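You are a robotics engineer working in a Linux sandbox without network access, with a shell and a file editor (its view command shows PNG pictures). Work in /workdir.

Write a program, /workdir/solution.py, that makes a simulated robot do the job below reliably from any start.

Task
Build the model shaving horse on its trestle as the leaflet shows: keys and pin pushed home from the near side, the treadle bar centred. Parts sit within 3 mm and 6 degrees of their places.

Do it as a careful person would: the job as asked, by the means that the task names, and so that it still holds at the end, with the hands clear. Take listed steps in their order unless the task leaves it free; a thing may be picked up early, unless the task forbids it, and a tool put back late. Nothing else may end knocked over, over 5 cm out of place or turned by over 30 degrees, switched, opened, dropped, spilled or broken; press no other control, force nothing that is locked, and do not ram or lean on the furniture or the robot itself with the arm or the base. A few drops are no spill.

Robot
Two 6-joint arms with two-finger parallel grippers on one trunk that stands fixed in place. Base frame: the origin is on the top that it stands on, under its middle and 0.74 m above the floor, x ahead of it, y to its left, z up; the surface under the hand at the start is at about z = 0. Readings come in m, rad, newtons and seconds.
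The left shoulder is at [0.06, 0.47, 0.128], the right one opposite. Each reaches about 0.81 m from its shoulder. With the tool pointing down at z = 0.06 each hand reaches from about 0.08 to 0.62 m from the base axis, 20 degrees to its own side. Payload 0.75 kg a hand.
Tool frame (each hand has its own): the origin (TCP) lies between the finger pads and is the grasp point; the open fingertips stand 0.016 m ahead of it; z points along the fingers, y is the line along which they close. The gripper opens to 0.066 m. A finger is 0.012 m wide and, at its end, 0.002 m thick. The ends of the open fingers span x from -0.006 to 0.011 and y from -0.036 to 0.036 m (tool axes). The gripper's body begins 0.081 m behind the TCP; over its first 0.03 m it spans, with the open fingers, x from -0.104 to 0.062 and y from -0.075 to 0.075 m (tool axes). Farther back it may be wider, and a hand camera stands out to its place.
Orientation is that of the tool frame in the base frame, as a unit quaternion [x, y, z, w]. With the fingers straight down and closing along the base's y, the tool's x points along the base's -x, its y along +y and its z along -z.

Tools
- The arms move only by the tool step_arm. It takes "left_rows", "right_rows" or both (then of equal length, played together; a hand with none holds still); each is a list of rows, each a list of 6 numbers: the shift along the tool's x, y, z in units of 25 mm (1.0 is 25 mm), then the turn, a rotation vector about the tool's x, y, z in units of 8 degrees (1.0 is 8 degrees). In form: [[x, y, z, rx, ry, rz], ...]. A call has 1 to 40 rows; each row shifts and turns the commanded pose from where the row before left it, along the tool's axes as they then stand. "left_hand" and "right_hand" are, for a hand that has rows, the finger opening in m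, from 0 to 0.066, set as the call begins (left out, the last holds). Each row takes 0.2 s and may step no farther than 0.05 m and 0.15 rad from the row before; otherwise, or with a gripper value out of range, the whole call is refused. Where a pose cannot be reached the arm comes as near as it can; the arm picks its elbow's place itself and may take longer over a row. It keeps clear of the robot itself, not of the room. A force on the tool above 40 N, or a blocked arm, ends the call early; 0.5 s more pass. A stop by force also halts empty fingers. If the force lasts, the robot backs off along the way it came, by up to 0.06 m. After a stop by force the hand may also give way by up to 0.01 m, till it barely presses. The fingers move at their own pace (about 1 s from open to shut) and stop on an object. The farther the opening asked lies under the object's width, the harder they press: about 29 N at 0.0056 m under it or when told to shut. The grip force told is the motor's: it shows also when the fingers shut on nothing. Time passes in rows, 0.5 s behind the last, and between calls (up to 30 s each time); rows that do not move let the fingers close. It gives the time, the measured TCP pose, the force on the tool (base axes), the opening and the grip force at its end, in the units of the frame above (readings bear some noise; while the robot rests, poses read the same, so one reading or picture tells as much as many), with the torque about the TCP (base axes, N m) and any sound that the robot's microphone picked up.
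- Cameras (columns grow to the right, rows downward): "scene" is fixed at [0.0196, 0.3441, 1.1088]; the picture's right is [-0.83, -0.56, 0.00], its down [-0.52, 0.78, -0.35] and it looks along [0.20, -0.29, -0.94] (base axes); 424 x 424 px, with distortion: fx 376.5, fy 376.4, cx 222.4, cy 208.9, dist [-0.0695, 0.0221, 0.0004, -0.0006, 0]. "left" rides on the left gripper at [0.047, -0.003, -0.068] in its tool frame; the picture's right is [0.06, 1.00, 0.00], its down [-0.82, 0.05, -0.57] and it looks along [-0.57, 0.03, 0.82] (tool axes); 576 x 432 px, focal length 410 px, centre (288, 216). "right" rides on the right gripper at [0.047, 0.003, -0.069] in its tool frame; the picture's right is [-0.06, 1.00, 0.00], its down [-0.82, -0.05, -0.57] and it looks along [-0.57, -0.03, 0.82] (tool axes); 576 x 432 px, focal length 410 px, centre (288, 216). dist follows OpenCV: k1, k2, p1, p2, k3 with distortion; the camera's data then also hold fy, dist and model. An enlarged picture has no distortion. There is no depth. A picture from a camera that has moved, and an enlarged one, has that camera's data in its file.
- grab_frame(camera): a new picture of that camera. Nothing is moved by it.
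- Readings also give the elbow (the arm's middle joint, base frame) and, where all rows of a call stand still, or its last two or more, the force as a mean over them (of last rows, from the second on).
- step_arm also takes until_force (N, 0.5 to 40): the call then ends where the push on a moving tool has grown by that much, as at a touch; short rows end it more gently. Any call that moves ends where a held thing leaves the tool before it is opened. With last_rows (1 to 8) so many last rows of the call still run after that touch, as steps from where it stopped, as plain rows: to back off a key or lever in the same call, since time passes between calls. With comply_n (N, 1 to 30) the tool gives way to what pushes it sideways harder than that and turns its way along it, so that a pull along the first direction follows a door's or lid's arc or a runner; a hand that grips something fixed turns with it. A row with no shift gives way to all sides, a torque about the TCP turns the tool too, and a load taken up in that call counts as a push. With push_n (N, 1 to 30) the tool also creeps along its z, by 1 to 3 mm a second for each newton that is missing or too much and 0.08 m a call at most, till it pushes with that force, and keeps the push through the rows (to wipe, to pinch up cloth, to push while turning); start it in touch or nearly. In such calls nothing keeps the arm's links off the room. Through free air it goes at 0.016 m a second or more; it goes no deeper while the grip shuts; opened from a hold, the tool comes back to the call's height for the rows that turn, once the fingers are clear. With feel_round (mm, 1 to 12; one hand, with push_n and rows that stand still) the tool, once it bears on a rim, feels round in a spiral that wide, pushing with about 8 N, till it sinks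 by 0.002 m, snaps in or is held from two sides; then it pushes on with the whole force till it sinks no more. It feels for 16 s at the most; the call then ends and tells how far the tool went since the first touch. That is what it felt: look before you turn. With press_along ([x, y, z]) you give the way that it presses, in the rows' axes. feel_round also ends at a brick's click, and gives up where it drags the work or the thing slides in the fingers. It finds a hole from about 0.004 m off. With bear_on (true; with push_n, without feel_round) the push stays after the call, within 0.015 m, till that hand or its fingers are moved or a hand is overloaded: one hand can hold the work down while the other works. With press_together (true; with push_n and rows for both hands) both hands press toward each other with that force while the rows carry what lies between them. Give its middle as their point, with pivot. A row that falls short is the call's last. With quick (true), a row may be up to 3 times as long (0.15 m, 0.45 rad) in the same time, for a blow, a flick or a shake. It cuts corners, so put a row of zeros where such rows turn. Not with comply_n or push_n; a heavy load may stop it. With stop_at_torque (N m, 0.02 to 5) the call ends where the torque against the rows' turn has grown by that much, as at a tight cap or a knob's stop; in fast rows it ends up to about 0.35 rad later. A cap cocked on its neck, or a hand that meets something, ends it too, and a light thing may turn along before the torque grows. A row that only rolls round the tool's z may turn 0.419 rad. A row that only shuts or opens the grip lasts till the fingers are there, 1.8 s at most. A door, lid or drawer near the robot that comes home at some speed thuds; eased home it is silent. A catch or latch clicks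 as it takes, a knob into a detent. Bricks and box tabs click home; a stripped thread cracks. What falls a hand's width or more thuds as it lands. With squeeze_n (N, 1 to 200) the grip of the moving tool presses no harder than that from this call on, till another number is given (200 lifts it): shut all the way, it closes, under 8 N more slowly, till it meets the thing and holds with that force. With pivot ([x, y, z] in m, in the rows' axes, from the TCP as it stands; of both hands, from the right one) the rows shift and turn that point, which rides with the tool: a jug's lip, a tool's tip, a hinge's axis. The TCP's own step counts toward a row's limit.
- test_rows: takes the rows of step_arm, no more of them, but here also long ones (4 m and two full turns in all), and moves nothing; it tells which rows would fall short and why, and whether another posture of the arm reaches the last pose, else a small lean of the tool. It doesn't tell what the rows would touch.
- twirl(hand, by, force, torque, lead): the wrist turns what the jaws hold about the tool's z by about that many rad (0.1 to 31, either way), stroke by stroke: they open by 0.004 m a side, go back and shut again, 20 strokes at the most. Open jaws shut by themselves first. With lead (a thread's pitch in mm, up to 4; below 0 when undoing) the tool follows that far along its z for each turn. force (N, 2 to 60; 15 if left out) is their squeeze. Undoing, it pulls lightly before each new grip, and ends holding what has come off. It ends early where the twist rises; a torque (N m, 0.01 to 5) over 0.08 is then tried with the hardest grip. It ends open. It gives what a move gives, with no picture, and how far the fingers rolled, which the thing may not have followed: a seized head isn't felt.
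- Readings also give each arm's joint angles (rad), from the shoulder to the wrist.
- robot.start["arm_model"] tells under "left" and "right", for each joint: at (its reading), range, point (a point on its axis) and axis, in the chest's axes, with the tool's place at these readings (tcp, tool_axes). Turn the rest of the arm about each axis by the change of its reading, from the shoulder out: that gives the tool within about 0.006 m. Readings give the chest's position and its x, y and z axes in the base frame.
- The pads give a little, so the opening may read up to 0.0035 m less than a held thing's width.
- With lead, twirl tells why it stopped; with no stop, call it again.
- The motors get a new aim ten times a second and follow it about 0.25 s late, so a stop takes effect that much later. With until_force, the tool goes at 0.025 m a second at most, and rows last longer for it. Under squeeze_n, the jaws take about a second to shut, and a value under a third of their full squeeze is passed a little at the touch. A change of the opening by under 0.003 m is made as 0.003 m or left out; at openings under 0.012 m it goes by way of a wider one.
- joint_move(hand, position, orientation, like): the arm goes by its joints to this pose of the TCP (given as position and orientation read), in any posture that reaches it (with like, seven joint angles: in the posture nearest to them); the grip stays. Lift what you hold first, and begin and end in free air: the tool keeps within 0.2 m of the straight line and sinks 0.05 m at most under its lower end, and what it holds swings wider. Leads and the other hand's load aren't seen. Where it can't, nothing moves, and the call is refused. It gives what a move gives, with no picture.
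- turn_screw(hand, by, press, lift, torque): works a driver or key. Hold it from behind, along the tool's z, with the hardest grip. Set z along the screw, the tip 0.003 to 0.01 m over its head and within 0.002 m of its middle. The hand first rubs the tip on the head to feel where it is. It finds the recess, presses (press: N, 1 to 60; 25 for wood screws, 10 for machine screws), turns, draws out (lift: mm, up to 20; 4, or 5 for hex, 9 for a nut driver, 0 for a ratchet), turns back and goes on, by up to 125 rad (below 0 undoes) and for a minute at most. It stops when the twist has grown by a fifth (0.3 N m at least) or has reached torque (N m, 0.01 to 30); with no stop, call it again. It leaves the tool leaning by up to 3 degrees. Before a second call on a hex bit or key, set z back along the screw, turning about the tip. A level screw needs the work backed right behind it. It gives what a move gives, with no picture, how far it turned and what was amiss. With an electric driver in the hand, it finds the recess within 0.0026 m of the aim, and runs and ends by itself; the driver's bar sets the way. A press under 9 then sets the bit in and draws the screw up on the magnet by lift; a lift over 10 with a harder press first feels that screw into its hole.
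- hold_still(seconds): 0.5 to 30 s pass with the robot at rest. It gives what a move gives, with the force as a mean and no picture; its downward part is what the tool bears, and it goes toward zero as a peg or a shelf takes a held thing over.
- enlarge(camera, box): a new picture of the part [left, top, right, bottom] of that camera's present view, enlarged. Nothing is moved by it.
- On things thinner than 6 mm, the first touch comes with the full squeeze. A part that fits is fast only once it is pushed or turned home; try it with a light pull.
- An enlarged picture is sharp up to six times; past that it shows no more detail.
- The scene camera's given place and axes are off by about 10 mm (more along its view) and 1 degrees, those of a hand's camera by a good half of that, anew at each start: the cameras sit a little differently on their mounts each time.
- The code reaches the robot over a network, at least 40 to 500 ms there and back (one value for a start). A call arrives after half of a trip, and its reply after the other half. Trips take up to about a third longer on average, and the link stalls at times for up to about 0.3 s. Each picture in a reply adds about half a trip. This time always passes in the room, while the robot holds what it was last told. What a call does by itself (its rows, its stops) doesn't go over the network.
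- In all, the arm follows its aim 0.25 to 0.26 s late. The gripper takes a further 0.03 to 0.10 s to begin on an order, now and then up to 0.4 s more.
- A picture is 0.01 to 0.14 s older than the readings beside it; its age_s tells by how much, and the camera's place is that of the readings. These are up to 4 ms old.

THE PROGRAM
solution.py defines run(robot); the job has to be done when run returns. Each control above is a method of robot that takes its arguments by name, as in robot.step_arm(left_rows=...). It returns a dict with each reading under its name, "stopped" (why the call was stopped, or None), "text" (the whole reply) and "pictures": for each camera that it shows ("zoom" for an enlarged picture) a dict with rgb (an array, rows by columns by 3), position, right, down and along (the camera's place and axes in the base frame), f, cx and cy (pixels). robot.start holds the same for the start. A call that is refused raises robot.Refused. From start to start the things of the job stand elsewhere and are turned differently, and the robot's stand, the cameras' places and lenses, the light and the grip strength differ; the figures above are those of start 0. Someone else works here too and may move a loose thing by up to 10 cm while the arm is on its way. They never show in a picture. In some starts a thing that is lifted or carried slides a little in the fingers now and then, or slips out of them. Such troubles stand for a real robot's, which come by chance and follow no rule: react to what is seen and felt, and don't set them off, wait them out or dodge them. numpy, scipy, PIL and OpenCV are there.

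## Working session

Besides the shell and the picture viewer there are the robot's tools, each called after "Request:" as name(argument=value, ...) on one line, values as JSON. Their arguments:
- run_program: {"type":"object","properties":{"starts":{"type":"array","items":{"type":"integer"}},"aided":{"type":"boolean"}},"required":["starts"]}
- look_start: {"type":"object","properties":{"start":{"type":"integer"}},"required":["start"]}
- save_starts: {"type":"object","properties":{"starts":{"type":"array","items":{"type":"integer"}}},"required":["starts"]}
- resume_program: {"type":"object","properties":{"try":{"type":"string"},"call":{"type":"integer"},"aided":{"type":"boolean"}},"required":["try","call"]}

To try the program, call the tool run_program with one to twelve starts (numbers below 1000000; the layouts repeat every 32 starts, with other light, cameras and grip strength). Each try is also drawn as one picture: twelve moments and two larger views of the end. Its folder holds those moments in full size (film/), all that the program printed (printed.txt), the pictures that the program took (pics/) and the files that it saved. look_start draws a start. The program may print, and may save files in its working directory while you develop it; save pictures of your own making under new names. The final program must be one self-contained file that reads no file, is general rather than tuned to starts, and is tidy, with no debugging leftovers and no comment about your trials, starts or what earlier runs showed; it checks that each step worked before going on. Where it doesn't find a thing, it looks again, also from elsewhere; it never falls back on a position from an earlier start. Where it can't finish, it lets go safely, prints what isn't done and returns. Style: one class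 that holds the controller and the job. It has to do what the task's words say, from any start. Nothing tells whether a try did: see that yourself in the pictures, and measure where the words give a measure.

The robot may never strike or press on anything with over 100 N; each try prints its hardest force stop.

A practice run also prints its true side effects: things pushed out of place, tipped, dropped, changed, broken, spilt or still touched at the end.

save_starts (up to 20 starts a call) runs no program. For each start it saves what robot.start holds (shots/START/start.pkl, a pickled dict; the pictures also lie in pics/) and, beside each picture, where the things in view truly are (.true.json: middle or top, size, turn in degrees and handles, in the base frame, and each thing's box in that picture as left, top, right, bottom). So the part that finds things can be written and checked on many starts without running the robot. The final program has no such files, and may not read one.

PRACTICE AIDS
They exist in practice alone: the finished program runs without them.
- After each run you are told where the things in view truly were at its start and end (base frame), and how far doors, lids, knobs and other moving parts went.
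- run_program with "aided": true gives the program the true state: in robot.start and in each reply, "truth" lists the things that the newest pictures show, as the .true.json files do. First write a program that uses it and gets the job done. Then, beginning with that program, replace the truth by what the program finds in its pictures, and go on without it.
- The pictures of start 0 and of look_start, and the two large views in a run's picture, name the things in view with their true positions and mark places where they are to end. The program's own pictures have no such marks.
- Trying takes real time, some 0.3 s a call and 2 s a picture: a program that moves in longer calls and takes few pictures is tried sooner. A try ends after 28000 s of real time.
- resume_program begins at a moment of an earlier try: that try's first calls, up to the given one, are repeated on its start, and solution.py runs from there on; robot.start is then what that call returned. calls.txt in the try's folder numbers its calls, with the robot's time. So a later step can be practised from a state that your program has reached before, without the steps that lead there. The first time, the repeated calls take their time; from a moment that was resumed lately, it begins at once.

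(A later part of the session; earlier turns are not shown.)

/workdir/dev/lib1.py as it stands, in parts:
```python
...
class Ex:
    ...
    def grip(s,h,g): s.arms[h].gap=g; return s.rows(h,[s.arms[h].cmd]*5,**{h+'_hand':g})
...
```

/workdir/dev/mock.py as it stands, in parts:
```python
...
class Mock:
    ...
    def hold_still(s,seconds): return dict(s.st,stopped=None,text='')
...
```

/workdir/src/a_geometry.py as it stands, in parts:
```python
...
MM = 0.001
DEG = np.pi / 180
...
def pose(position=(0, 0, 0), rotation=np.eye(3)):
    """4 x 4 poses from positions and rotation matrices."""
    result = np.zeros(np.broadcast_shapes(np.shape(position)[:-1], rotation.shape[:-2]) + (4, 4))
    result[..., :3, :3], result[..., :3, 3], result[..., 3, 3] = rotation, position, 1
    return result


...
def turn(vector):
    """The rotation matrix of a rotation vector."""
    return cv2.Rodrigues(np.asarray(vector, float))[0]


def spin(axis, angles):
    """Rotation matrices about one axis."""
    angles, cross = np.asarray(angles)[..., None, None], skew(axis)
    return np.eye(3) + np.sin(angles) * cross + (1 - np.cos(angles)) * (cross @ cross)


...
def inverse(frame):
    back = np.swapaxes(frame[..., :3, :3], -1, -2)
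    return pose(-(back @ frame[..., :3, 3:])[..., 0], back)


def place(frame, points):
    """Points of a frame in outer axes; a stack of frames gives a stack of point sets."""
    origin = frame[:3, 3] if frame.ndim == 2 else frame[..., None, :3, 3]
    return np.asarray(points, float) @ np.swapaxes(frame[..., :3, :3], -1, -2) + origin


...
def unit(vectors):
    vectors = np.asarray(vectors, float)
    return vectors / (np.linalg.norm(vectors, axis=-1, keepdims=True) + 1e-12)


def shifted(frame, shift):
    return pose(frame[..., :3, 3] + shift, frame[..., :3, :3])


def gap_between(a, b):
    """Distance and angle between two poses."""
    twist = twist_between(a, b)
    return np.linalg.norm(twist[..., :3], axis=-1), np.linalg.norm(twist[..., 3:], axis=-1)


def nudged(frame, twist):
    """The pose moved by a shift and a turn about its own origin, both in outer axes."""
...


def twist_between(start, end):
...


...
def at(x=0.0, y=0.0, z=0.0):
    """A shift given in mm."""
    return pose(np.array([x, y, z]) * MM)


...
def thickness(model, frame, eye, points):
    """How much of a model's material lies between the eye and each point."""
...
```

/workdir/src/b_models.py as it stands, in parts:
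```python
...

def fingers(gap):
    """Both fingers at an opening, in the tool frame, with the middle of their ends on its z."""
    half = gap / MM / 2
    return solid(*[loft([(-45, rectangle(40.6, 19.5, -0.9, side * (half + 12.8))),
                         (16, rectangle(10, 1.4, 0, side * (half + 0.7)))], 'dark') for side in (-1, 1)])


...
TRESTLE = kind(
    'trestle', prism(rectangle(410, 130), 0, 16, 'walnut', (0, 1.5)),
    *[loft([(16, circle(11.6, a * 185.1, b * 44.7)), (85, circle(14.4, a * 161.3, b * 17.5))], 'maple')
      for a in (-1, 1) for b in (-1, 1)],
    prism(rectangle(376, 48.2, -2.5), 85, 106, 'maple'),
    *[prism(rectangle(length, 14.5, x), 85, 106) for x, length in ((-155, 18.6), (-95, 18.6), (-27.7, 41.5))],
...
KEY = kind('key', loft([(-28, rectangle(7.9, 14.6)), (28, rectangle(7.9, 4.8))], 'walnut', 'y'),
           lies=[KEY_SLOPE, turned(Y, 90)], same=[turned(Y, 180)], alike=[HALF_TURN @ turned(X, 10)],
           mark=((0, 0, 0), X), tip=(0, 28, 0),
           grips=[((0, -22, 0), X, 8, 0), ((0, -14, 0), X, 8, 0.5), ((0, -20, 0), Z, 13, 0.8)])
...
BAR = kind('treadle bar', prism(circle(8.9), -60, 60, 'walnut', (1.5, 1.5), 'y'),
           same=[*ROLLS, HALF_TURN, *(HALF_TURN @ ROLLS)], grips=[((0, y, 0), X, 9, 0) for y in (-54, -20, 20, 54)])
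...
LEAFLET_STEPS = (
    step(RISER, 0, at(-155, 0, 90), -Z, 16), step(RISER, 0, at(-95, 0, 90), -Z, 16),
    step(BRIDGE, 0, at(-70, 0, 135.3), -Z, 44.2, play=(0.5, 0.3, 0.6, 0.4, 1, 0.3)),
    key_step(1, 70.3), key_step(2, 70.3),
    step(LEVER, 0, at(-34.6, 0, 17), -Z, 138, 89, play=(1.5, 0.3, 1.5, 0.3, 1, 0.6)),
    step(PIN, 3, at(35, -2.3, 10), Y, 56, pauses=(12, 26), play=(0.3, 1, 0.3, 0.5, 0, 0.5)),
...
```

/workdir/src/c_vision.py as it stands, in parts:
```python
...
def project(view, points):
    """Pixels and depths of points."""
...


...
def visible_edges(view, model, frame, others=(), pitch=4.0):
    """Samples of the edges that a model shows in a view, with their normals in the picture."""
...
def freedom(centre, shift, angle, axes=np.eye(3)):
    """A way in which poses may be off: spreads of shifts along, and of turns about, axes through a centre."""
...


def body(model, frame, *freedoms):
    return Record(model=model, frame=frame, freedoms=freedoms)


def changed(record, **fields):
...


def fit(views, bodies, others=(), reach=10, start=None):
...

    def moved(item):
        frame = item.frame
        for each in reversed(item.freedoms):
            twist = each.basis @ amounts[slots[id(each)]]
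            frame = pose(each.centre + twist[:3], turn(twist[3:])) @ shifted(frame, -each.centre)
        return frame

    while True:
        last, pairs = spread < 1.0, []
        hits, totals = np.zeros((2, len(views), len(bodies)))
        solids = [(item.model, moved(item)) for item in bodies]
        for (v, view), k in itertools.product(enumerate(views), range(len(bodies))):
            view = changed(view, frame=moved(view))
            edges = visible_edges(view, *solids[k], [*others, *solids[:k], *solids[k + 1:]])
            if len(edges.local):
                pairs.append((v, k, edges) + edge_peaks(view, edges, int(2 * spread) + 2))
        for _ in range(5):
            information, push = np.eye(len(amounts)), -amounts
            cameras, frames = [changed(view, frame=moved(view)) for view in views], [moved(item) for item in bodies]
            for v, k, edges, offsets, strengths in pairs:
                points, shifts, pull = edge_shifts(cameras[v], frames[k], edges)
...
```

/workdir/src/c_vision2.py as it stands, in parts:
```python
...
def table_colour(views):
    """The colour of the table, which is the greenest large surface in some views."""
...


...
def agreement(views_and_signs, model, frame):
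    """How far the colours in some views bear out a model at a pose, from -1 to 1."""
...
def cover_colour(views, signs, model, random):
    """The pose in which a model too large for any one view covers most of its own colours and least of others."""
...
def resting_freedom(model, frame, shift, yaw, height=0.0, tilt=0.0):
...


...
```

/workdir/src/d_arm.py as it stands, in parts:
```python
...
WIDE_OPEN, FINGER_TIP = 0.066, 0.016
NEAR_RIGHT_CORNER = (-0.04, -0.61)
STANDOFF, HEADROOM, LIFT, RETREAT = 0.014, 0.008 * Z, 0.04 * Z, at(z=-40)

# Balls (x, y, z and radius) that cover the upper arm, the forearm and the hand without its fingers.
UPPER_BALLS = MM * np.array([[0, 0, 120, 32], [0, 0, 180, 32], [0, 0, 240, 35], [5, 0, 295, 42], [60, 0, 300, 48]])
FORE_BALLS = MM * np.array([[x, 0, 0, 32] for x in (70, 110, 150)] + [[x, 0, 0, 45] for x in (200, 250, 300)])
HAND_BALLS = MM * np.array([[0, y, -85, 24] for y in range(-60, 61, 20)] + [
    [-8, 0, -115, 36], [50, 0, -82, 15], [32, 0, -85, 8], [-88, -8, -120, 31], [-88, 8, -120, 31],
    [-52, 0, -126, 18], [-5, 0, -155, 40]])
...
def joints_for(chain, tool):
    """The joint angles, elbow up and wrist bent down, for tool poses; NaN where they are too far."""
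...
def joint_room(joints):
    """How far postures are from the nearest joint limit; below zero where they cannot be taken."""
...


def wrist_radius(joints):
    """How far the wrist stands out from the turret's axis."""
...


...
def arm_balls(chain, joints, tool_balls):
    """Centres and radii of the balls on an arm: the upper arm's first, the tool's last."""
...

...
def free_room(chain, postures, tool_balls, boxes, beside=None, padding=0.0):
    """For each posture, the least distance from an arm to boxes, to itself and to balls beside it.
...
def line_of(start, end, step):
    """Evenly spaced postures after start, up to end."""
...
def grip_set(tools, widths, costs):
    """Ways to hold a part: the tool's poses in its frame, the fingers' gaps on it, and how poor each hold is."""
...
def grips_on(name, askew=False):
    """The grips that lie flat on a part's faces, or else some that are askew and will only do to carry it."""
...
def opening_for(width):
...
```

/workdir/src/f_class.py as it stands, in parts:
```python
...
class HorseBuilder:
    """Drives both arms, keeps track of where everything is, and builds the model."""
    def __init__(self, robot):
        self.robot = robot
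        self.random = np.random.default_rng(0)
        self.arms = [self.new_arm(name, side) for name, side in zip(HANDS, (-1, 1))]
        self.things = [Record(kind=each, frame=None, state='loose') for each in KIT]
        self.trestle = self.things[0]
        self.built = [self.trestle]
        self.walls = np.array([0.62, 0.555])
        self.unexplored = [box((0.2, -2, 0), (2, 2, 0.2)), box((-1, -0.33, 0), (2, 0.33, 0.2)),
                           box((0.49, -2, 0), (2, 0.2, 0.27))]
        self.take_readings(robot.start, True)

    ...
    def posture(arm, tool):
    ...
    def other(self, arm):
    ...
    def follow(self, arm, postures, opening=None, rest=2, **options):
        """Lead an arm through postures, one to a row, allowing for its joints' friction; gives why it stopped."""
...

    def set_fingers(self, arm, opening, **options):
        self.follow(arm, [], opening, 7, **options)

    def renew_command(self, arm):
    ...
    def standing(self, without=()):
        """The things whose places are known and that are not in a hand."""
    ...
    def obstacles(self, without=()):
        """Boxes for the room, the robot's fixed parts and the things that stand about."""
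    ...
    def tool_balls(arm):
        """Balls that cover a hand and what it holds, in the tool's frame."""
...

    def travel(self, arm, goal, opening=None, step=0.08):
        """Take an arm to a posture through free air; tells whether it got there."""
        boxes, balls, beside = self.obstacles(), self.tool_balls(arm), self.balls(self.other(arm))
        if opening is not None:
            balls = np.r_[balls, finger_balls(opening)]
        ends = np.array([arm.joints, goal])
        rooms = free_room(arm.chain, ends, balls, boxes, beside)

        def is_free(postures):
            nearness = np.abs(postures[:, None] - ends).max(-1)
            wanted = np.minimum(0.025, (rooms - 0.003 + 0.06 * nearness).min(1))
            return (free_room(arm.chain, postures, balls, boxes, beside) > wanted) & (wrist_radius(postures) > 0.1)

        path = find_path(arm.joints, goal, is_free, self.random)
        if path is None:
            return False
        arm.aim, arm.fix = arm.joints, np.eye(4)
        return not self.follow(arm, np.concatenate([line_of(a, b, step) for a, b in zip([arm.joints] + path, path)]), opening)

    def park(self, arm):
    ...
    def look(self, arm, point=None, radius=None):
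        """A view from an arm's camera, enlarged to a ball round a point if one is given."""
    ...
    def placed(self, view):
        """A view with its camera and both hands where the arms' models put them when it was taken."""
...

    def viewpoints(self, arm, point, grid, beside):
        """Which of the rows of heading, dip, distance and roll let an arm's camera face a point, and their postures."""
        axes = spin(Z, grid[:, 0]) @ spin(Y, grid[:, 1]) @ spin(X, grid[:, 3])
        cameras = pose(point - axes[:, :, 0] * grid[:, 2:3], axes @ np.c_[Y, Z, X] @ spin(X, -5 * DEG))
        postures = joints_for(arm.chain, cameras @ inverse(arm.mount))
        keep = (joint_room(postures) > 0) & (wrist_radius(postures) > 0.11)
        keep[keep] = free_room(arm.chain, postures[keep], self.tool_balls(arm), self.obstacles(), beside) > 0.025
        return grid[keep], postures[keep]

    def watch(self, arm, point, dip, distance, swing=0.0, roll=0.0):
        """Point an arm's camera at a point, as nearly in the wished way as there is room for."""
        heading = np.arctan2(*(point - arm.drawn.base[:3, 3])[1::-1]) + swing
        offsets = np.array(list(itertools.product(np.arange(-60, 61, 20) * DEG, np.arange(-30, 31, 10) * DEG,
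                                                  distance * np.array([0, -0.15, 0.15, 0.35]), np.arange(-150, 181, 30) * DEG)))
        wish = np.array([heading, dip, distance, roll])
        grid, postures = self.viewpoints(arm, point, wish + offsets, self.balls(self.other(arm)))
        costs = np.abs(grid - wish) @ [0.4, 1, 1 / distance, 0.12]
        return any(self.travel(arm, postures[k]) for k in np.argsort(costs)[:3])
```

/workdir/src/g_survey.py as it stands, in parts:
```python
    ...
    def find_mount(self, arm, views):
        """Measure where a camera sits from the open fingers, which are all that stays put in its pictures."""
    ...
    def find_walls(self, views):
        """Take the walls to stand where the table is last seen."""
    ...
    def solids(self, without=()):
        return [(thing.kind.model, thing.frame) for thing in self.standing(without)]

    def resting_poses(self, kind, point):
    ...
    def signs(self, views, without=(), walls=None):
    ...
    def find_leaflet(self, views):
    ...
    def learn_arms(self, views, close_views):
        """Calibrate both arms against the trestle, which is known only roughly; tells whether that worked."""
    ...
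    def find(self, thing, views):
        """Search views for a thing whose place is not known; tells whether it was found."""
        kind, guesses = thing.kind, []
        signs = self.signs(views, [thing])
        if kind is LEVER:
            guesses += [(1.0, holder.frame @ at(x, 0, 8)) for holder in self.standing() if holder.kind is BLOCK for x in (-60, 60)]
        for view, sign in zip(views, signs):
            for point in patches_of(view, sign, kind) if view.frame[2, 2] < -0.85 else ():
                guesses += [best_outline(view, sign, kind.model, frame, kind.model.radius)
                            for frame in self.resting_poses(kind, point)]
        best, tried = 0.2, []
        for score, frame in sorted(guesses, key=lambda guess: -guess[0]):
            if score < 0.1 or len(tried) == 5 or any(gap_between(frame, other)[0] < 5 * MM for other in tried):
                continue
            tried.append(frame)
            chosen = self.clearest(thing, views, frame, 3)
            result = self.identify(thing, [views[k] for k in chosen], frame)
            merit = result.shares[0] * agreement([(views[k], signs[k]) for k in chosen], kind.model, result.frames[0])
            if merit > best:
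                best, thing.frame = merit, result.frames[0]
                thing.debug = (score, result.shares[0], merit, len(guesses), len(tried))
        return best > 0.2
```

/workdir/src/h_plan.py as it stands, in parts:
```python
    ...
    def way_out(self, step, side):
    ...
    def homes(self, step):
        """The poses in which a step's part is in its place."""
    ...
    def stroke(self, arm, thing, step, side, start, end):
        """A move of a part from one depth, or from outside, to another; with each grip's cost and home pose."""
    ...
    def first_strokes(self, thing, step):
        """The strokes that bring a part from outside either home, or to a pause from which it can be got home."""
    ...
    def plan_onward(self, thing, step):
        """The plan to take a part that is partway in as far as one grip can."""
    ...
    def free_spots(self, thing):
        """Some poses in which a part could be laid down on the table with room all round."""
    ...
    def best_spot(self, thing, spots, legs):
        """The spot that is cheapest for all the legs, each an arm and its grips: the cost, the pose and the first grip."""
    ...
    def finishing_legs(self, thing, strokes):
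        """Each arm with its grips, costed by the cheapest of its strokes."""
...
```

```bash
cd /workdir
cp /tmp/p.py dev/plan_check.py; cp /tmp/d.py dev/plan_why_old.py
python3 - <<'E'
p='src/f_class.py'; s=open(p).read()
s=s.replace("Record(kind=each, frame=None, state='loose')","Record(kind=each, frame=None, state='loose', failures=0)")
s=s.replace('''    def set_fingers(self, arm, opening, **options):
        self.follow(arm, [], opening, 7, **options)
''','''    def glide(self, arm, tool, pace=0.008):
        """Move a tool straight to a pose, by what it lacks of it; tells whether nothing stopped it."""
        start = self.tool(arm)
        twist = twist_between(start, tool)
        count = int(max(np.linalg.norm(twist[:3]) / pace, np.linalg.norm(twist[3:]) / 0.04)) + 1
        changes = self.posture(arm, np.array([nudged(start, twist * (k + 1) / count) for k in range(count)])) - arm.joints
        if not np.abs(changes).max() < 1.5:
            return False
        changes[:, (np.abs(changes).max(0) < 0.0015) & (changes[-1] * arm.way < 0)] = 0
        return not self.follow(arm, arm.joints + np.clip(arm.aim - arm.joints, -0.03, 0.03) + changes)

    def settle(self, arm, tool, within=1.2 * MM):
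        """Glide to a pose and correct what the joints' friction leaves over."""
        for _ in range(3):
            if not self.glide(arm, tool):
                return False
            if gap_between(self.tool(arm), tool)[0] < within:
                break
        return True

    def relax(self, arm):
        """Stop pressing on whatever holds an arm up."""
        arm.aim = arm.joints
        self.follow(arm, [arm.joints])

    def set_fingers(self, arm, opening):
        self.follow(arm, [], opening, 7)
''')
s=s.replace('''    def travel(self, arm, goal, opening=None, step=0.08):''','''    def travel(self, arm, goal, opening=None):''').replace("line_of(a, b, step) for a, b","line_of(a, b, 0.08) for a, b")
s=s.replace('''        ends = np.array([arm.joints, goal])
''','''        ends = np.array([arm.joints, goal])
        if not np.isfinite(ends).all():
            return False
''')
a=s.index("    def viewpoints")
s=s[:a]+'''    def viewpoints(self, arm, point, grid, beside):
        """Which of the rows of heading, dip, distance and roll let an arm's camera face a point.

        Gives their numbers, the camera's poses and the postures.
        """
        axes = spin(Z, grid[:, 0]) @ spin(Y, grid[:, 1]) @ spin(X, grid[:, 3])
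        cameras = pose(point - axes[:, :, 0] * grid[:, 2:3], axes @ np.c_[Y, Z, X] @ spin(X, -5 * DEG))
        postures = joints_for(arm.chain, cameras @ inverse(arm.mount))
        keep = (joint_room(postures) > 0.03) & (wrist_radius(postures) > 0.11)
        keep[keep] = free_room(arm.chain, postures[keep], self.tool_balls(arm), self.obstacles(), beside) > 0.025
        return np.flatnonzero(keep), cameras[keep], postures[keep]

    def watch(self, arm, point, dip, distance, swings=(0.0,), roll=0.0, subject=None):
        """Point an arm's camera at a point, as nearly in one of the wished ways as there is room for.

        Swings are headings, counted from the arm's own toward the point. Only the subject may stand in the way.
        """
        offsets = np.array(list(itertools.product(np.arange(-60, 61, 20) * DEG, np.arange(-30, 31, 10) * DEG,
                                                  distance * np.array([0, -0.15, 0.15, 0.35]), np.arange(-150, 181, 30) * DEG)))
        grid = np.concatenate([offsets + [self.heading(arm, point) + swing, dip, distance, roll] for swing in swings])
        numbers, cameras, postures = self.viewpoints(arm, point, grid, self.balls(self.other(arm)))
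        costs = np.abs(offsets[numbers % len(offsets)]) @ [0.4, 1, 1 / distance, 0.12]
        for model, frame in self.solids([subject]) if subject else ():
            costs += thickness(model, frame, point, cameras[:, :3, 3]) > 0
        return any(self.travel(arm, postures[k]) for k in np.argsort(costs)[:3])

    @staticmethod
    def heading(arm, point):
        return np.arctan2(*(point - arm.drawn.base[:3, 3])[1::-1])
'''
open(p,'w').write(s)

p='src/g_survey.py'; s=open(p).read()
s=s.replace('''        return [(thing.kind.model, thing.frame) for thing in self.standing(without)]
''','''        """The models and poses of the things that stand about or are held."""
        loads = [(arm.load, self.tool(arm) @ arm.grip) for arm in self.arms if arm.load]
        return ([(thing.kind.model, thing.frame) for thing in self.standing(without)]
                + [(thing.kind.model, frame) for thing, frame in loads if not any(thing is each for each in without)])
''')
s=s.replace("                thing.debug = (score, result.shares[0], merit, len(guesses), len(tried))\n","")
s+='''
    def survey(self, arm, places):
        """Views straight down on some places of the table."""
        return [self.look(arm) for x, y in places if self.watch(arm, np.array([x, y, 0]), 80 * DEG, 0.42)]

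    def tour(self, scatter=0.0):
        """Views of the whole table."""
        views = []
        for arm in self.arms:
            places = np.multiply(SURVEY_PLACES, [1, -arm.side]) + self.random.normal(0, scatter, (len(SURVEY_PLACES), 2))
            views += self.survey(arm, places)
            self.park(arm)
        return views

    def explore(self):
        """Get to know the cameras, the arms, the room and the kit; tells whether the trestle was found."""
        for action, arm in itertools.product((self.renew_command, self.park), self.arms):
            action(arm)
        for attempt in range(3):
            views = self.tour(0.03 * attempt)
            for arm in self.arms:
                own = [view for view in views if view.arm is arm]
                self.find_mount(arm, own)
                arm.table = table_colour(own)
            views = [self.placed(view) for view in views]
            self.trestle.frame = cover_colour(views, self.signs(views, [self.trestle]), TRESTLE.model, self.random)
            close_views = []
            for arm in self.arms:
                for dip, distance, swing, roll, aside in TRESTLE_VIEWS:
                    point = place(self.trestle.frame, TRESTLE.model.middle) - arm.side * aside * Y
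                    if self.watch(arm, point, dip * DEG, distance, [swing * DEG], roll * DEG):
                        close_views.append(self.look(arm))
                self.park(arm)
            if self.learn_arms(views, close_views):
                views = [self.placed(view) for view in views + close_views]
                self.find_walls(views)
                self.find_leaflet(views)
                for thing in self.things[2:]:
                    self.find(thing, views)
                self.unexplored = []
                return True
        return False

    def nearest_arm(self, point):
        return self.arms[int(point[1] < 0)]

    def search(self, thing):
        """Look for a thing round where it was, and then all over the table; tells whether it was found."""
        last, thing.frame, thing.state = thing.frame, None, 'loose'
        if last is not None:
            arm = self.nearest_arm(last[:3, 3])
            self.park(self.other(arm))
            if self.find(thing, self.survey(arm, last[:2, 3] + [[0, 0.04], [0, -0.04]])):
                return True
            self.park(arm)
        return any(self.find(thing, self.tour(scatter)) for scatter in (0.03, 0.06))

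    def inspect(self, thing):
        """Measure a loose part from close by and see which way round it is; tells whether it is still there."""
        kind = thing.kind
        middle = place(thing.frame, kind.model.middle)
        arm = self.nearest_arm(middle)
        self.park(self.other(arm))
        if not self.watch(arm, middle, 65 * DEG, 0.2 + kind.model.radius, subject=thing):
            return True
        view = self.look(arm, middle, 1.3 * kind.model.radius + 20 * MM)
        results = [self.locate(thing, view, thing.frame @ alike) for alike in kind.alike]
        best = max(results, key=lambda result: result.merit)
        if not best.there:
            return False
        thing.frame = best.frames[0]
        if kind.mark:
            point, axis = place(thing.frame, np.multiply(kind.mark[0], MM)), thing.frame[:3, :3] @ kind.mark[1]
            swing = np.arctan2(axis[1], axis[0]) - self.heading(arm, point)
            if self.watch(arm, point, (30 if abs(axis[2]) < 0.7 else 70) * DEG, 0.19, [swing, swing + np.pi], subject=thing):
                view = self.look(arm, point, 30 * MM)
                thing.frame = max((thing.frame @ alike for alike in kind.alike), key=lambda frame: best_fit(
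                    [view], [body(kind.model, frame, freedom(point, 3 * MM, 1.5 * DEG))], self.solids([thing]), 24, 6).merit)
        return True
'''
open(p,'w').write(s)

p='src/d_arm.py'; s=open(p).read()
s=s.replace("NEAR_RIGHT_CORNER = (-0.04, -0.61)\n","""NEAR_RIGHT_CORNER = (-0.04, -0.61)
SURVEY_PLACES = ((0.3, 0.4), (0.53, 0.42), (0.53, 0.14), (0.33, 0.0), (0.14, 0.17))
# Dip, distance, swing, roll and sideways aim of the views of the trestle that each arm is calibrated with.
TRESTLE_VIEWS = ((80, 0.33, 0, 0, 0.08), (50, 0.38, 30, 40, 0.08), (50, 0.38, -30, -40, 0),
                 (90, 0.3, 0, 70, -0.03), (70, 0.3, 0, -70, 0.05), (35, 0.45, 0, 0, 0))
""")
open(p,'w').write(s)
E
cat > src/i_measure.py <<'E'

    # ------------------------------------------------------------ measuring hands, parts and the model against each other

    def arm_freedom(self, arm, scale=1.0):
        return freedom(self.tool(arm)[:3, 3], 3 * MM * scale, 1 * DEG * scale)

    def grip_freedom(self, arm, scale=1.0):
        tool = self.tool(arm)
        return freedom(tool[:3, 3], np.multiply([2, 0.6, 2], MM * scale), np.multiply([1, 2.5, 1], DEG * scale), tool[:3, :3])

    def anew(self, view):
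        """A view of the resting arms, placed by what is now known of them."""
        return self.placed(changed(view, arms=self.arms))

    def locate(self, thing, view, frame):
        """Fit a resting part near a pose to a view; the result also tells how to fix the arm, and if the part is there."""
        model, view = thing.kind.model, self.anew(view)
        level = min(np.abs(frame[2, :3] - rest[2, :3]).max() for rest in thing.kind.rests) < 0.06 or len(thing.kind.same) > 2
        rest = resting_freedom(model, frame, 3 * MM, 3 * DEG, 0.5 * MM, (0.5 if level else 3) * DEG)
        error = self.arm_freedom(view.arm)
        reach = int(np.clip(4 * MM * view.focal / project(view, rest.centre)[1], 10, 22))
        result = best_fit([view], [body(model, frame, error, rest)], self.solids([thing]), reach, 8, 0.75)
        fix = inverse(moved(np.eye(4), error, result.amounts[:6]))
        found = fix @ result.frames[0]
        colour = agreement([(view, self.signs([view], [thing])[0])], model, result.frames[0])
        return changed(result, frames=[found], fix=fix, colour=colour, there=result.share > 0.4 and colour > 0.25)

    def fit_grip(self, arm, view):
        """Measure how a part lies in a hand, from that hand's own view."""
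        view, best = self.anew(view), None
        for scale, reach, tries in ((1, 12, 3), (4, 22, 12)):
            held = body(arm.load.kind.model, self.tool(arm) @ arm.grip, self.grip_freedom(arm, scale))
            result = best_fit([view], [held], (), reach, tries, arm.grip_share)
            best = result if best is None or result.merit > 1.05 * best.merit else best
            if best.share >= arm.grip_share:
                break
        arm.grip, arm.grip_share = inverse(self.tool(arm)) @ best.frames[0], min(0.9 * best.share, 0.7)

    def assembly(self, count):
        """Bodies for the trestle and the first parts on it, each at its seat and with its play."""
        frame = self.trestle.frame
        bodies = [body(TRESTLE.model, frame, resting_freedom(TRESTLE.model, frame, 1 * MM, 0.3 * DEG))]
        for step in LEAFLET_STEPS[:count]:
            parent = bodies[step.on]
            frame = parent.frame @ step.seat
            play = freedom(place(frame, step.kind.model.middle), step.play[:3], step.play[3:], parent.frame[:3, :3])
            bodies.append(body(step.kind.model, frame, *parent.freedoms, play))
        return bodies

    def fit_camera(self, view):
        """Fix an arm by how its camera sees what is built; tells whether that was recognised."""
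        view, error = self.anew(view), self.arm_freedom(view.arm, 1.3)
        bodies = [body(thing.kind.model, thing.frame, error) for thing in self.built]
        result = best_fit([view], bodies, self.solids(self.built), 16, 10, 0.65)
        if result.share > 0.42:
            view.arm.fix = inverse(moved(np.eye(4), error, result.amounts)) @ view.arm.fix
        return result.share > 0.42

    def fit_all(self, thing, views):
        """Fit both hands, what is built and one more part, held or not, to views; tells whether all was recognised."""
        views = [changed(self.anew(view), freedoms=[self.arm_freedom(view.arm, 0.7)]) for view in views]
        bodies, holder = self.assembly(len(self.built) - 1), next((view for view in views if view.arm.load), None)
        if holder:
            arm = holder.arm
            bodies.append(body(thing.kind.model, self.tool(arm) @ arm.grip, *holder.freedoms, self.grip_freedom(arm, 0.6)))
        else:
            bodies.append(body(thing.kind.model, thing.frame, freedom(place(thing.frame, thing.kind.tip), 1.5 * MM, 1.5 * DEG)))
        result = best_fit(views, bodies, self.solids([*self.built, thing]), 6, 3, 0.6)
        if min(result.share, result.shares[-1]) < 0.4:
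            return False
        for view, fitted in zip(views, result.views):
            view.arm.fix = fitted.frame @ inverse(view.frame) @ view.arm.fix
        for each, frame in zip([*self.built, thing], result.frames):
            each.frame = frame
        if holder:
            arm.grip = inverse(self.tool(arm)) @ thing.frame
        return True

    def measure(self, arm, thing, focus):
        """Measure a part against what is built, from the hand at work and from the one that looks on."""
        views = [self.look(arm), self.look(self.other(arm), focus, 55 * MM)]
        if arm.load:
            self.fit_grip(arm, views[0])
        for view in views:
            if gap_between(view.arm.fix, np.eye(4))[0] == 0:
                self.fit_camera(view)
        return self.fit_all(thing, views) or (all([self.fit_camera(view) for view in views]) and self.fit_all(thing, views))

    def look_on(self, worker, thing, step, focus, poses):
        """Bring the free arm's camera to where it best shows a held part meet its place, clear of the part's poses."""
        arm, tools = self.other(worker), poses @ inverse(worker.grip)
        postures = np.r_[joints_for(worker.chain, np.r_[tools, tools[-1:] @ RETREAT]), worker.joints[None]]
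        centres, radii = self.balls(worker, postures[np.isfinite(postures).all(1)])
        grid = np.array(list(itertools.product(np.arange(0, 360, 20) * DEG, np.array([5, 15, 28, 42, 58]) * DEG,
                                               (0.17, 0.23, 0.31, 0.42), np.arange(-150, 181, 30) * DEG)))
        numbers, cameras, stands = self.viewpoints(arm, focus, grid, (centres.reshape(-1, 3), np.tile(radii, len(centres))))
        own_sight = unit(focus - (tools[1] @ worker.mount)[:3, 3])
        costs = 1.2 * np.abs(unit(focus - cameras[:, :3, 3]) @ own_sight) + 3 * grid[numbers, 2] + 0.03 / joint_room(stands)
        order = np.argsort(costs)
        order = order[np.sort(np.unique(numbers[order] // 12, return_index=True)[1])][:70]
        target, others = self.built[step.on], self.solids([thing])
        for k in order:
            view = Record(frame=cameras[k], focal=grid[numbers[k], 2] * 100 / (30 * MM), centre=np.full(2, 100), size=np.full(2, 200),
                          blockers=[(fingers(worker.gap), tools[1]), (fingers(arm.gap), cameras[k] @ inverse(arm.mount))],
                          balls=arm_balls(worker.chain, postures[1], HAND_BALLS))
            for model, frame, rest in ((thing.kind.model, poses[1], others),
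                                       (target.kind.model, target.frame, self.solids([thing, target]) + [(thing.kind.model, poses[1])])):
                costs[k] += 50 / (len(visible_edges(view, model, frame, rest).local) + 12)
        return any(self.travel(arm, stands[k]) for k in order[np.argsort(costs[order])][:4])
E
cat > src/j_work.py <<'E'

    # ------------------------------------------------------------ handling parts

    def holds(self, arm):
        """Whether a hand still has its part; if not, the part counts as lost below it."""
        if arm.load and arm.gap < 0.4 * arm.width:
            arm.load.frame, arm.load.state = self.tool(arm) @ arm.grip, 'lost'
            arm.load = None
            self.set_fingers(arm, opening_for(arm.width))
        return bool(arm.load)

    def sight(self, arm, thing):
        """Measure a part against the hand that comes for it; tells whether it is where it was."""
        view, before = self.look(arm), thing.frame
        if thing.state == 'started':
            return self.fit_camera(view) and self.fit_all(thing, [view])
        result = self.locate(thing, view, thing.frame)
        if result.there:
            thing.frame, arm.fix = result.frames[0], result.fix @ arm.fix
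        else:
            thing.state = 'lost'
        return result.there and gap_between(before, thing.frame)[0] < 12 * MM

    def pick(self, arm, thing, grip):
        """Take a part with a grip, and lift it if it is loose; tells whether it is then in the hand."""
        tool, arm.width = grip.tools[0], grip.widths[0]
        self.park(self.other(arm))
        if not (self.travel(arm, joints_for(arm.chain, thing.frame @ tool @ RETREAT), opening_for(arm.width))
                and self.sight(arm, thing)):
            return False
        if not (self.settle(arm, thing.frame @ tool @ at(z=-25), 2 * MM) and self.glide(arm, thing.frame @ tool)
                and self.sight(arm, thing) and self.settle(arm, thing.frame @ tool)):
            self.withdraw(arm)
            return False
        self.set_fingers(arm, 0.0)
        if not -5 * MM < arm.gap - arm.width < 4 * MM:
            self.set_fingers(arm, opening_for(arm.width))
            self.withdraw(arm)
            return False
        arm.grip = inverse(self.tool(arm)) @ thing.frame
        arm.grip = shifted(arm.grip, -place(arm.grip, tool[:3, 3])[1] * Y)
        arm.load, arm.grip_share, loose, thing.state = thing, 0.7, thing.state == 'loose', 'held'
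        if loose:
            self.glide(arm, shifted(self.tool(arm), LIFT))
        if self.holds(arm):
            self.fit_grip(arm, self.look(arm))
        return self.holds(arm)

    def withdraw(self, arm):
        self.relax(arm)
        self.glide(arm, self.tool(arm) @ RETREAT)

    def release(self, arm, state):
        """Let go of a part that is borne by something, and draw the hand back."""
        self.relax(arm)
        arm.load.frame, arm.load.state = self.tool(arm) @ arm.grip, state
        arm.load = None
        self.set_fingers(arm, opening_for(arm.width))
        self.withdraw(arm)

    def put_down(self, arm, legs=()):
        """Lay a held part on the table, if possible where one of the legs can take it up."""
        thing = arm.load
        held = (arm, grip_set([inverse(arm.grip)], [arm.width], [0.0]))
        self.park(self.other(arm))
        for _ in range(3):
            spots, grips = self.free_spots(thing), grips_on(thing.kind.name)
            for choices in ([[leg] for leg in legs], [[(each, grips)] for each in self.arms], [[]]):
                cost, spot, _ = min([(np.inf, None, None)] + [self.best_spot(thing, spots, [held, *more]) for more in choices],
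                                    key=lambda result: result[0])
                if np.isfinite(cost):
                    break
            if spot is not None and self.travel(arm, joints_for(arm.chain, shifted(spot, LIFT) @ inverse(arm.grip))):
                if self.holds(arm):
                    self.fit_grip(arm, self.look(arm))
                    self.settle(arm, shifted(spot, 10 * MM * Z) @ inverse(arm.grip))
                    self.glide(arm, shifted(spot, -5 * MM * Z) @ inverse(arm.grip), 3 * MM)
                if self.holds(arm):
                    self.release(arm, 'loose')
                    thing.frame = pose(np.r_[thing.frame[:2, 3], spot[2, 3]], spot[:3, :3])
            if not self.holds(arm):
                return

    def on_way(self, stroke, depth):
        """The pose that a stroke's part should have at a depth."""
        step = stroke.step
        rise = step.rise * np.clip(depth / step.gates[0], 0, 1) * Z
        return shifted(self.homes(step)[stroke.home], self.way_out(step, stroke.side) * depth + rise)

    def progress(self, stroke, thing):
        """A part's depth, and how far its tip and its bearing are off its way."""
        tip = thing.kind.tip
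        depth = (place(thing.frame, tip) - place(self.on_way(stroke, 0), tip)) @ self.way_out(stroke.step, stroke.side)
        wanted = self.on_way(stroke, depth)
        return depth, np.linalg.norm(place(thing.frame, tip) - place(wanted, tip)), gap_between(thing.frame, wanted)[1]

    def insert(self, arm, stroke, depth):
        """Carry out a stroke with the held part, which is at a depth or else outside; tells whether it got there."""
        thing, step = arm.load, stroke.step
        gates, kind = step.gates, thing.kind
        entry = self.on_way(stroke, gates[0] + STANDOFF if depth is None else depth)
        entry = shifted(entry, HEADROOM) if depth is None else entry
        out = self.way_out(step, stroke.side)
        focus = place(self.homes(step)[0], kind.tip) + out * gates.mean()
        if kind is BAR:
            focus = focus - out * 60 * MM
        poses = np.array([entry, self.on_way(stroke, gates[0] + 3 * MM if depth is None else depth), self.on_way(stroke, stroke.end)])
        if depth is None:
            self.park(arm)
        if not (self.look_on(arm, thing, step, focus, poses) and self.fit_camera(self.look(self.other(arm), focus, 55 * MM))):
            return False
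        if depth is None and not self.travel(arm, joints_for(arm.chain, entry @ inverse(arm.grip))):
            return False
        tolerance, pushes, pressing = 0.6 * MM, 0, False
        for _ in range(40):
            if not (self.holds(arm) and self.measure(arm, thing, focus)):
                return False
            depth, astray, askew = self.progress(stroke, thing)
            ahead = gates[depth > gates - 4 * MM]
            if len(ahead):
                clearance = depth - ahead[0]
                if clearance < 1.3 * MM:
                    self.relax(arm)
                    self.glide(arm, shifted(self.tool(arm), out * (4 * MM - clearance)))
                    continue
                aligned = clearance < 6 * MM and astray + 0.02 * askew < tolerance
                tolerance = 0.6 * MM if aligned else tolerance + 0.15 * MM
                goal = ahead[0] - 9 * MM if aligned else max(ahead[0] + 3.5 * MM, depth - 30 * MM)
            elif stroke.end > 0 or kind is BAR:
                if abs(depth - stroke.end) < (2.5 if stroke.end else 0.8) * MM:
                    return True
                goal = max(stroke.end, depth - 25 * MM)
            else:
                if pressing and depth < (2.5 if kind is KEY else 1.0) * MM:
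                    return True
                pressing = depth < 22 * MM
                pushes += pressing
                if pushes > 4:
                    return False
                goal = -(8 if kind is KEY else 4) * MM if pressing else max(depth - 30 * MM, 6 * MM)
            self.glide(arm, self.on_way(stroke, goal) @ inverse(arm.grip), 4 * MM)
        return False

    def carry_out(self, arm, stroke, depth):
        """Insert the held part, let it go and check it; if it will not go in, lay it down again."""
        thing, step = arm.load, stroke.step
        arrived = self.insert(arm, stroke, depth)
        if not self.holds(arm):
            return
        thing.frame = self.tool(arm) @ arm.grip
        depth, astray, _ = self.progress(stroke, thing)
        if not arrived and not (astray < 4 * MM and depth < step.gates[-1] - 12 * MM):
            if astray < 15 * MM and depth < step.gates[0] + STANDOFF:
                self.relax(arm)
                self.glide(arm, self.on_way(stroke, step.gates[0] + STANDOFF) @ inverse(arm.grip))
            return self.put_down(arm)
        self.release(arm, 'started')
        self.check(arm, thing, stroke)

    def check(self, arm, thing, stroke):
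        """See how a part that was let go sits, and count it as built if it is in its place."""
        thing.side = stroke.side
        if not self.measure(arm, thing, place(thing.frame, thing.kind.tip)):
            thing.state = 'lost'
            return
        thing.depth, astray, askew = self.progress(stroke, thing)
        if abs(thing.depth) < (2.8 if thing.kind is KEY else 1.8) * MM and astray < 2.5 * MM and askew < 5 * DEG:
            thing.state = 'built'
            self.built.append(thing)

    # ------------------------------------------------------------ the job

    def advance(self, step):
        """Make one attempt at a step: take a part, and put it in or lay it down better."""
        parts = [thing for thing in self.things if thing.kind is step.kind and thing.state != 'built']
        started = [thing for thing in parts if thing.state == 'started']
        if started:
            thing, depth = started[0], started[0].depth
            plan = self.plan_onward(thing, step)
        else:
            for thing in parts:
                if thing.state == 'lost':
                    self.search(thing)
            known = [thing for thing in parts if thing.frame is not None] or [thing for thing in parts[:1] if self.search(thing)]
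            if not known:
                return
            strokes, depth = self.first_strokes(known[0], step), None
            thing = known[0] if len(known) == 1 else min(known, key=lambda each: self.plan(each, strokes).cost + 3 * each.failures)
            if not self.inspect(thing):
                thing.state = 'lost'
                return
            plan = self.plan(thing, strokes)
        if not (np.isfinite(plan.cost) and self.pick(plan.arm, thing, plan.grip)):
            thing.failures += 1
        elif plan.stroke:
            self.carry_out(plan.arm, plan.stroke, depth)
        else:
            self.put_down(plan.arm, self.finishing_legs(thing, strokes))

    def build(self, number):
        """Do one step of the leaflet; tells whether its part is in place."""
        for _ in range(12):
            if any(arm.load for arm in self.arms):
                break
            self.advance(LEAFLET_STEPS[number])
            if len(self.built) > number + 1:
                return True
        return False

    def run(self):
        if self.explore():
            all(self.build(number) for number in range(len(LEAFLET_STEPS)))
        for arm in self.arms:
            if arm.load:
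                self.put_down(arm)
            self.park(arm)
        missing = [step.kind.name for step in LEAFLET_STEPS[len(self.built) - 1:]]
        print('Not in place: ' + ', '.join(missing) + '.' if missing else 'The shaving horse is built.')


def run(robot):
    HorseBuilder(robot).run()
E
python3 - <<'E'
p='/workdir/src/c_vision.py'; s=open(p).read()
s=s.replace('''def body(model, frame, *freedoms):''','''def moved(frame, freedom, amounts):
    """A pose moved within a freedom by so many of its spreads."""
    twist = freedom.basis @ amounts
    return pose(freedom.centre + twist[:3], turn(twist[3:])) @ shifted(frame, -freedom.centre)


def body(model, frame, *freedoms):''')
s=s.replace('''    def moved(item):
        frame = item.frame
        for each in reversed(item.freedoms):
            twist = each.basis @ amounts[slots[id(each)]]
            frame = pose(each.centre + twist[:3], turn(twist[3:])) @ shifted(frame, -each.centre)
        return frame
''','''    def now(item):
        frame = item.frame
        for each in reversed(item.freedoms):
            frame = moved(frame, each, amounts[slots[id(each)]])
        return frame
''')
a=s.index("    while True:\n        last"); s=s[:a]+s[a:].replace("moved(item)","now(item)").replace("moved(view)","now(view)")
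open(p,'w').write(s)
p='/workdir/src/a_geometry.py'; s=open(p).read()
open(p,'w').write(s)
p='/workdir/src/b_models.py'; s=open(p).read()
s=s.replace("def fingers(gap):","@functools.lru_cache(16)\ndef fingers(gap):")
open(p,'w').write(s)
E
cat > dev/hook.py <<'E'
"""Dev harness: logs, saves overlays and checkpoints around the real solution code."""
import sys,os,io,glob,time,pickle,traceback
import numpy as np
def install(G,opts):
    B=G['HorseBuilder']; cv2=G['cv2']; MM=.001; DEG=np.pi/180
    np.set_printoptions(precision=2,suppress=True,linewidth=200)
    S=type('S',(),dict(n=opts.get('n0',0),t0=time.time(),depth=0,log=None,truth=[],k=0,last=None,views=0))
    def P(*a):
        if S.log is None: S.log=open('log.txt','w')
        print(f'[{S.n} {time.time()-S.t0:.0f}s]'+' '*S.depth,*a,file=S.log); S.log.flush()
    class Spy:
        def __init__(s,r): s._r=r; s.start=r.start; s.Refused=r.Refused
        def __getattr__(s,n):
            def f(**k):
                r=getattr(s._r,n)(**k); S.n+=1
                if r.get('truth'): S.truth=r['truth']
                if r.get('stopped'): P('STOP',r['stopped'])
                for l in r.get('text','').split('\n'):
                    if any(w in l for w in('reach','leant','sound','heard','microphone')): P('TEXT',l[:220])
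                return r
            return f
    def overlay(view,items,others=()):
        im=view.rgb.copy()
        for i,(m,f) in enumerate(items):
            e=G['visible_edges'](view,m,f,[x for j,x in enumerate(items) if j!=i]+list(others),pitch=3)
            q=np.round(e.pixels).astype(int); im[q[:,1],q[:,0]]=(0,255,255) if i==len(items)-1 else (255,0,255)
        return im
    bf=G['best_fit']
    def best_fit(views,bodies,others=(),*a,**k):
        r=bf(views,bodies,others,*a,**k); S.last=r; S.args=(views,bodies,others); return r
    G['best_fit']=best_fit
    def shot(name):
        r=S.last; views,bodies,others=S.args; os.makedirs('ov',exist_ok=True); S.k+=1
        ims=[overlay(v,[(b.model,f) for b,f in zip(bodies,r.frames)],others) for v in r.views]
        h=max(i.shape[0] for i in ims); ims=[np.pad(i,((0,h-i.shape[0]),(0,0),(0,0))) for i in ims]
        cv2.imwrite(f'ov/{S.k:03d}_{name}.jpg',np.concatenate(ims,1)[...,::-1],[1,92]); return f'#{S.k}'
    def tw(a,b): t=G['twist_between'](a,b); return f'{t[:3]/MM}{t[3:]/DEG}'
    def brief(x):
        if hasattr(x,'drawn'): return x.name[0].upper()
        if hasattr(x,'state'): return f'{x.kind.name}:{x.state}'+('' if x.frame is None else f'@{x.frame[:3,3]*100}')
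        if isinstance(x,(int,float,str,np.floating)): return f'{x:.4g}' if not isinstance(x,str) else x
        return ''
    def wrap(name,after=None,enter=False):
        f=getattr(B,name)
        def g(self,*a,**k):
            if enter: P('>',name,*[b for b in map(brief,a) if b])
            pre={x.name:(self.tool(x),getattr(x,'grip',None)) for x in self.arms}
            S.depth+=enter; t=time.time()
            try: r=f(self,*a,**k)
            finally: S.depth-=enter
            m=after(self,r,pre,*a) if after else ''
            if m is not None: P('<' if enter else '-',name,r if isinstance(r,(bool,np.bool_)) else '',m,f'({time.time()-t:.0f}s)' if time.time()-t>6 else '')
            return r
        setattr(B,name,g)
    for n in('explore','search','inspect','pick','put_down','insert','release','build'): wrap(n,enter=True)
    wrap('check',lambda s,r,p,a,t,st:f'{brief(t)} prog {np.array(s.progress(st,t))*[1000,1000,57.3]}')
    wrap('find',lambda s,r,p,t,v:brief(t))
    wrap('travel',lambda s,r,p,a,*x:None if r else brief(a))
    wrap('watch',lambda s,r,p,a,*x:None if r else brief(a))
    wrap('look_on',lambda s,r,p,a,t,st,f,ps:f'eye {((s.tool(s.other(a))@s.other(a).mount)[:3,3]-f)*100}')
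    wrap('learn_arms',lambda s,r,p,*a:f'{s.trestle.frame[:2,3]*100} {G["yaw_of"](s.trestle.frame)/DEG:.1f}')
    wrap('find_walls',lambda s,r,p,*a:f'{s.walls*100}')
    wrap('locate',lambda s,r,p,t,v,f:f'{shot("loc")} sh {r.share:.2f} col {r.colour:.2f} m {r.merit:.0f} d {tw(f,r.frames[0])} arm {tw(s.tool(v.arm),r.fix@s.tool(v.arm))}')
    wrap('fit_grip',lambda s,r,p,a,v:f'sh {S.last.share:.2f} gap {a.gap*1000:.1f} {tw(p[a.name][1],a.grip)}'+(shot("grip") if S.last.share<0.6 or opts.get('all') else ''))
    wrap('fit_camera',lambda s,r,p,v:f'{brief(v.arm)} {shot("cam") if S.last.share<0.6 or opts.get("all") else ""} sh {S.last.share:.2f} {tw(p[v.arm.name][0],s.tool(v.arm))}')
    wrap('fit_all',lambda s,r,p,t,vs:f'{shot("all")} sh {S.last.share:.2f}/{S.last.shares[-1]:.2f} hits {S.last.hits[:,-1].round()}{S.last.hits[:,:-1].sum(1).round()} arm {tw(p[vs[0].arm.name][0],s.tool(vs[0].arm))}')
    wrap('glide',lambda s,r,p,a,t,*x:f'{brief(a)} by {(t[:3,3]-p[a.name][0][:3,3])/MM} left {tw(s.tool(a),t)}')
    def prog(s,r,p,st,t):
        w=s.on_way(st,r[0]); K=s.trestle.frame[:3,:3].T
        return f'depth {r[0]/MM:.1f} off {K@(G["place"](t.frame,t.kind.tip)-G["place"](w,t.kind.tip))/MM} ang {K@G["twist_between"](w,t.frame)[3:]/DEG}'
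    wrap('progress',prog)
    def plan(s,r,p,t,*a):
        if not np.isfinite(r.cost): return brief(t)+' NONE'
        T=t.frame@r.grip.tools[0]
        return f'{brief(t)} {brief(r.arm)} cost {r.cost:.1f} at {r.grip.tools[0][:3,3]/MM} z {T[:3,2]} w {r.grip.widths[0]/MM:.0f} '+(f'side {r.stroke.side} end {r.stroke.end/MM:.0f}' if r.stroke else 'relay')
    wrap('plan',plan); wrap('plan_onward',plan)
    kinds={k.name:k for k in G['KIT']}
    class Pk(pickle.Pickler):
        def persistent_id(s,o):
            if isinstance(o,G['Record']) and hasattr(o,'rests'): return o.name
    class Un(pickle.Unpickler):
        def persistent_load(s,n): return kinds[n]
    adv=B.advance
    def advance(self,step):
        S.n0=S.n; self.robot.hold_still(seconds=0.5)
        Pk(open(f'state{S.n}.pkl','wb')).dump({k:v for k,v in vars(self).items() if k!='robot'}); P('=== checkpoint',S.n,step.kind.name)
        if os.path.exists('/tmp/stop') or len(self.built)-1>=opts.get('upto',99): raise KeyboardInterrupt
        return adv(self,step)
    B.advance=advance
    def run(robot):
        spy=Spy(robot); os.environ['OMP_NUM_THREADS']='1'; cv2.setNumThreads(1)
        try:
            if opts.get('state'):
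                e=B.__new__(B); vars(e).update(Un(open(opts['state'],'rb')).load()); e.robot=spy
                pics=Un(open(os.path.dirname(opts['state'])+'/start.pkl','rb')).load(); spy.start=pics
                pickle.dump(pics,open('start.pkl','wb'))
                e.explore=lambda:True
                del e.explore
                B.explore=lambda s:True; b=B.build
                B.build=lambda s,n: n<len(s.built)-1 or b(s,n)
            else:
                pickle.dump(robot.start,open('start.pkl','wb')); e=B(spy)
            if 'main' in opts: opts['main'](e,P,S)
            else: e.run()
        except KeyboardInterrupt: P('stopped')
        except Exception: P(traceback.format_exc()); print('CRASH')
        P('END')
    G['run']=run; G['Un']=Un
E
cat > mk.sh <<'E'
#!/bin/bash
# mk.sh            -> final solution.py;  mk.sh "opts" -> dev build with hooks
cd /workdir; cat src/*.py > solution.py
if [ $# -gt 0 ]; then printf '\nimport sys; sys.path.insert(0,"/workdir/dev"); import hook; hook.install(globals(),dict(%s))\n' "$1" >> solution.py; fi
timeout 100 python3 -c "exec(open('solution.py').read())"
E
chmod +x mk.sh; ./mk.sh "upto=3,all=1"
```

```text
(no output)
```

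Request:
run_program(starts=[3])

```text
start 3: the program ran to its end; ended at 459 s after 236 calls; force stops 1, the hardest at 40 N; side effects: sh bridge is still touched; picture: runs/022_start3/film.png
truly, at the start (base frame, m): model trestle middle [0.342, 0.025, 0.064], turned -84.0 degrees; cherry riser middle [0.474, 0.131, 0.045], turned 76.0 degrees; cherry riser middle [0.615, 0.489, 0.045], turned -120.0 degrees; slotted bridge middle [0.362, 0.381, 0.01], turned -96.0 degrees; walnut horse head middle [0.466, -0.236, 0.011], turned 19.0 degrees; brass pivot pin middle [0.346, -0.236, 0.016], turned -91.0 degrees; walnut treadle bar middle [0.348, -0.278, 0.016], turned -91.0 degrees; tapered walnut key middle [0.347, -0.32, 0.017], turned -91.0 degrees; tapered walnut key middle [0.187, -0.346, 0.005], turned 54.0 degrees; tapered walnut key middle [0.455, -0.497, 0.005], turned 89.0 degrees; cherry seat board middle [0.454, -0.371, 0.007], turned -137.0 degrees; green leather seat pad middle [0.232, 0.323, 0.008], turned -16.0 degrees; pin rest middle [0.347, -0.32, 0.007], turned -91.0 degrees; leaflet middle [0.637, -0.144, 0.133], turned -91.0 degrees; slotted block middle [0.447, 0.37, 0.012], turned -90.0 degrees
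truly, at the end (base frame, m): model trestle middle [0.381, 0.126, 0.064], turned -71.0 degrees; cherry riser middle [0.289, 0.531, 0.015], turned 94.0 degrees; cherry riser middle [0.354, 0.199, 0.153], turned -70.0 degrees; slotted bridge middle [0.365, 0.166, 0.188], turned -70.0 degrees; maple lever middle [0.447, 0.31, 0.105], turned -90.0 degrees; walnut horse head middle [0.466, -0.236, 0.011], turned 19.0 degrees; brass pivot pin middle [0.346, -0.236, 0.016], turned -91.0 degrees; walnut treadle bar middle [0.348, -0.278, 0.016], turned -91.0 degrees; tapered walnut key middle [0.347, -0.32, 0.017], turned -91.0 degrees; tapered walnut key middle [0.187, -0.346, 0.005], turned 54.0 degrees; cherry seat board middle [0.454, -0.371, 0.007], turned -137.0 degrees; green leather seat pad middle [0.23, 0.325, 0.008], turned -16.0 degrees; slotted block middle [0.447, 0.37, 0.012], turned -90.0 degrees; pin rest middle [0.347, -0.32, 0.007], turned -91.0 degrees; paint carton middle [0.319, -0.655, 0.01], turned -86.0 degrees; leaflet middle [0.637, -0.144, 0.133], turned -91.0 degrees
truly, parts that move: tan card box left front ear turns from 90 (shut) to 0 (open) degrees: -0 at the start, -0 to -0 on the way, -0 at the end; tan card box inner wall turns from 90 (shut) to 0 (open) degrees: -0 at the start, -0 to -0 on the way, -0 at the end
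Not in place: bridge, key, key, lever, pin, treadle bar, head, key, seat, pad.
```

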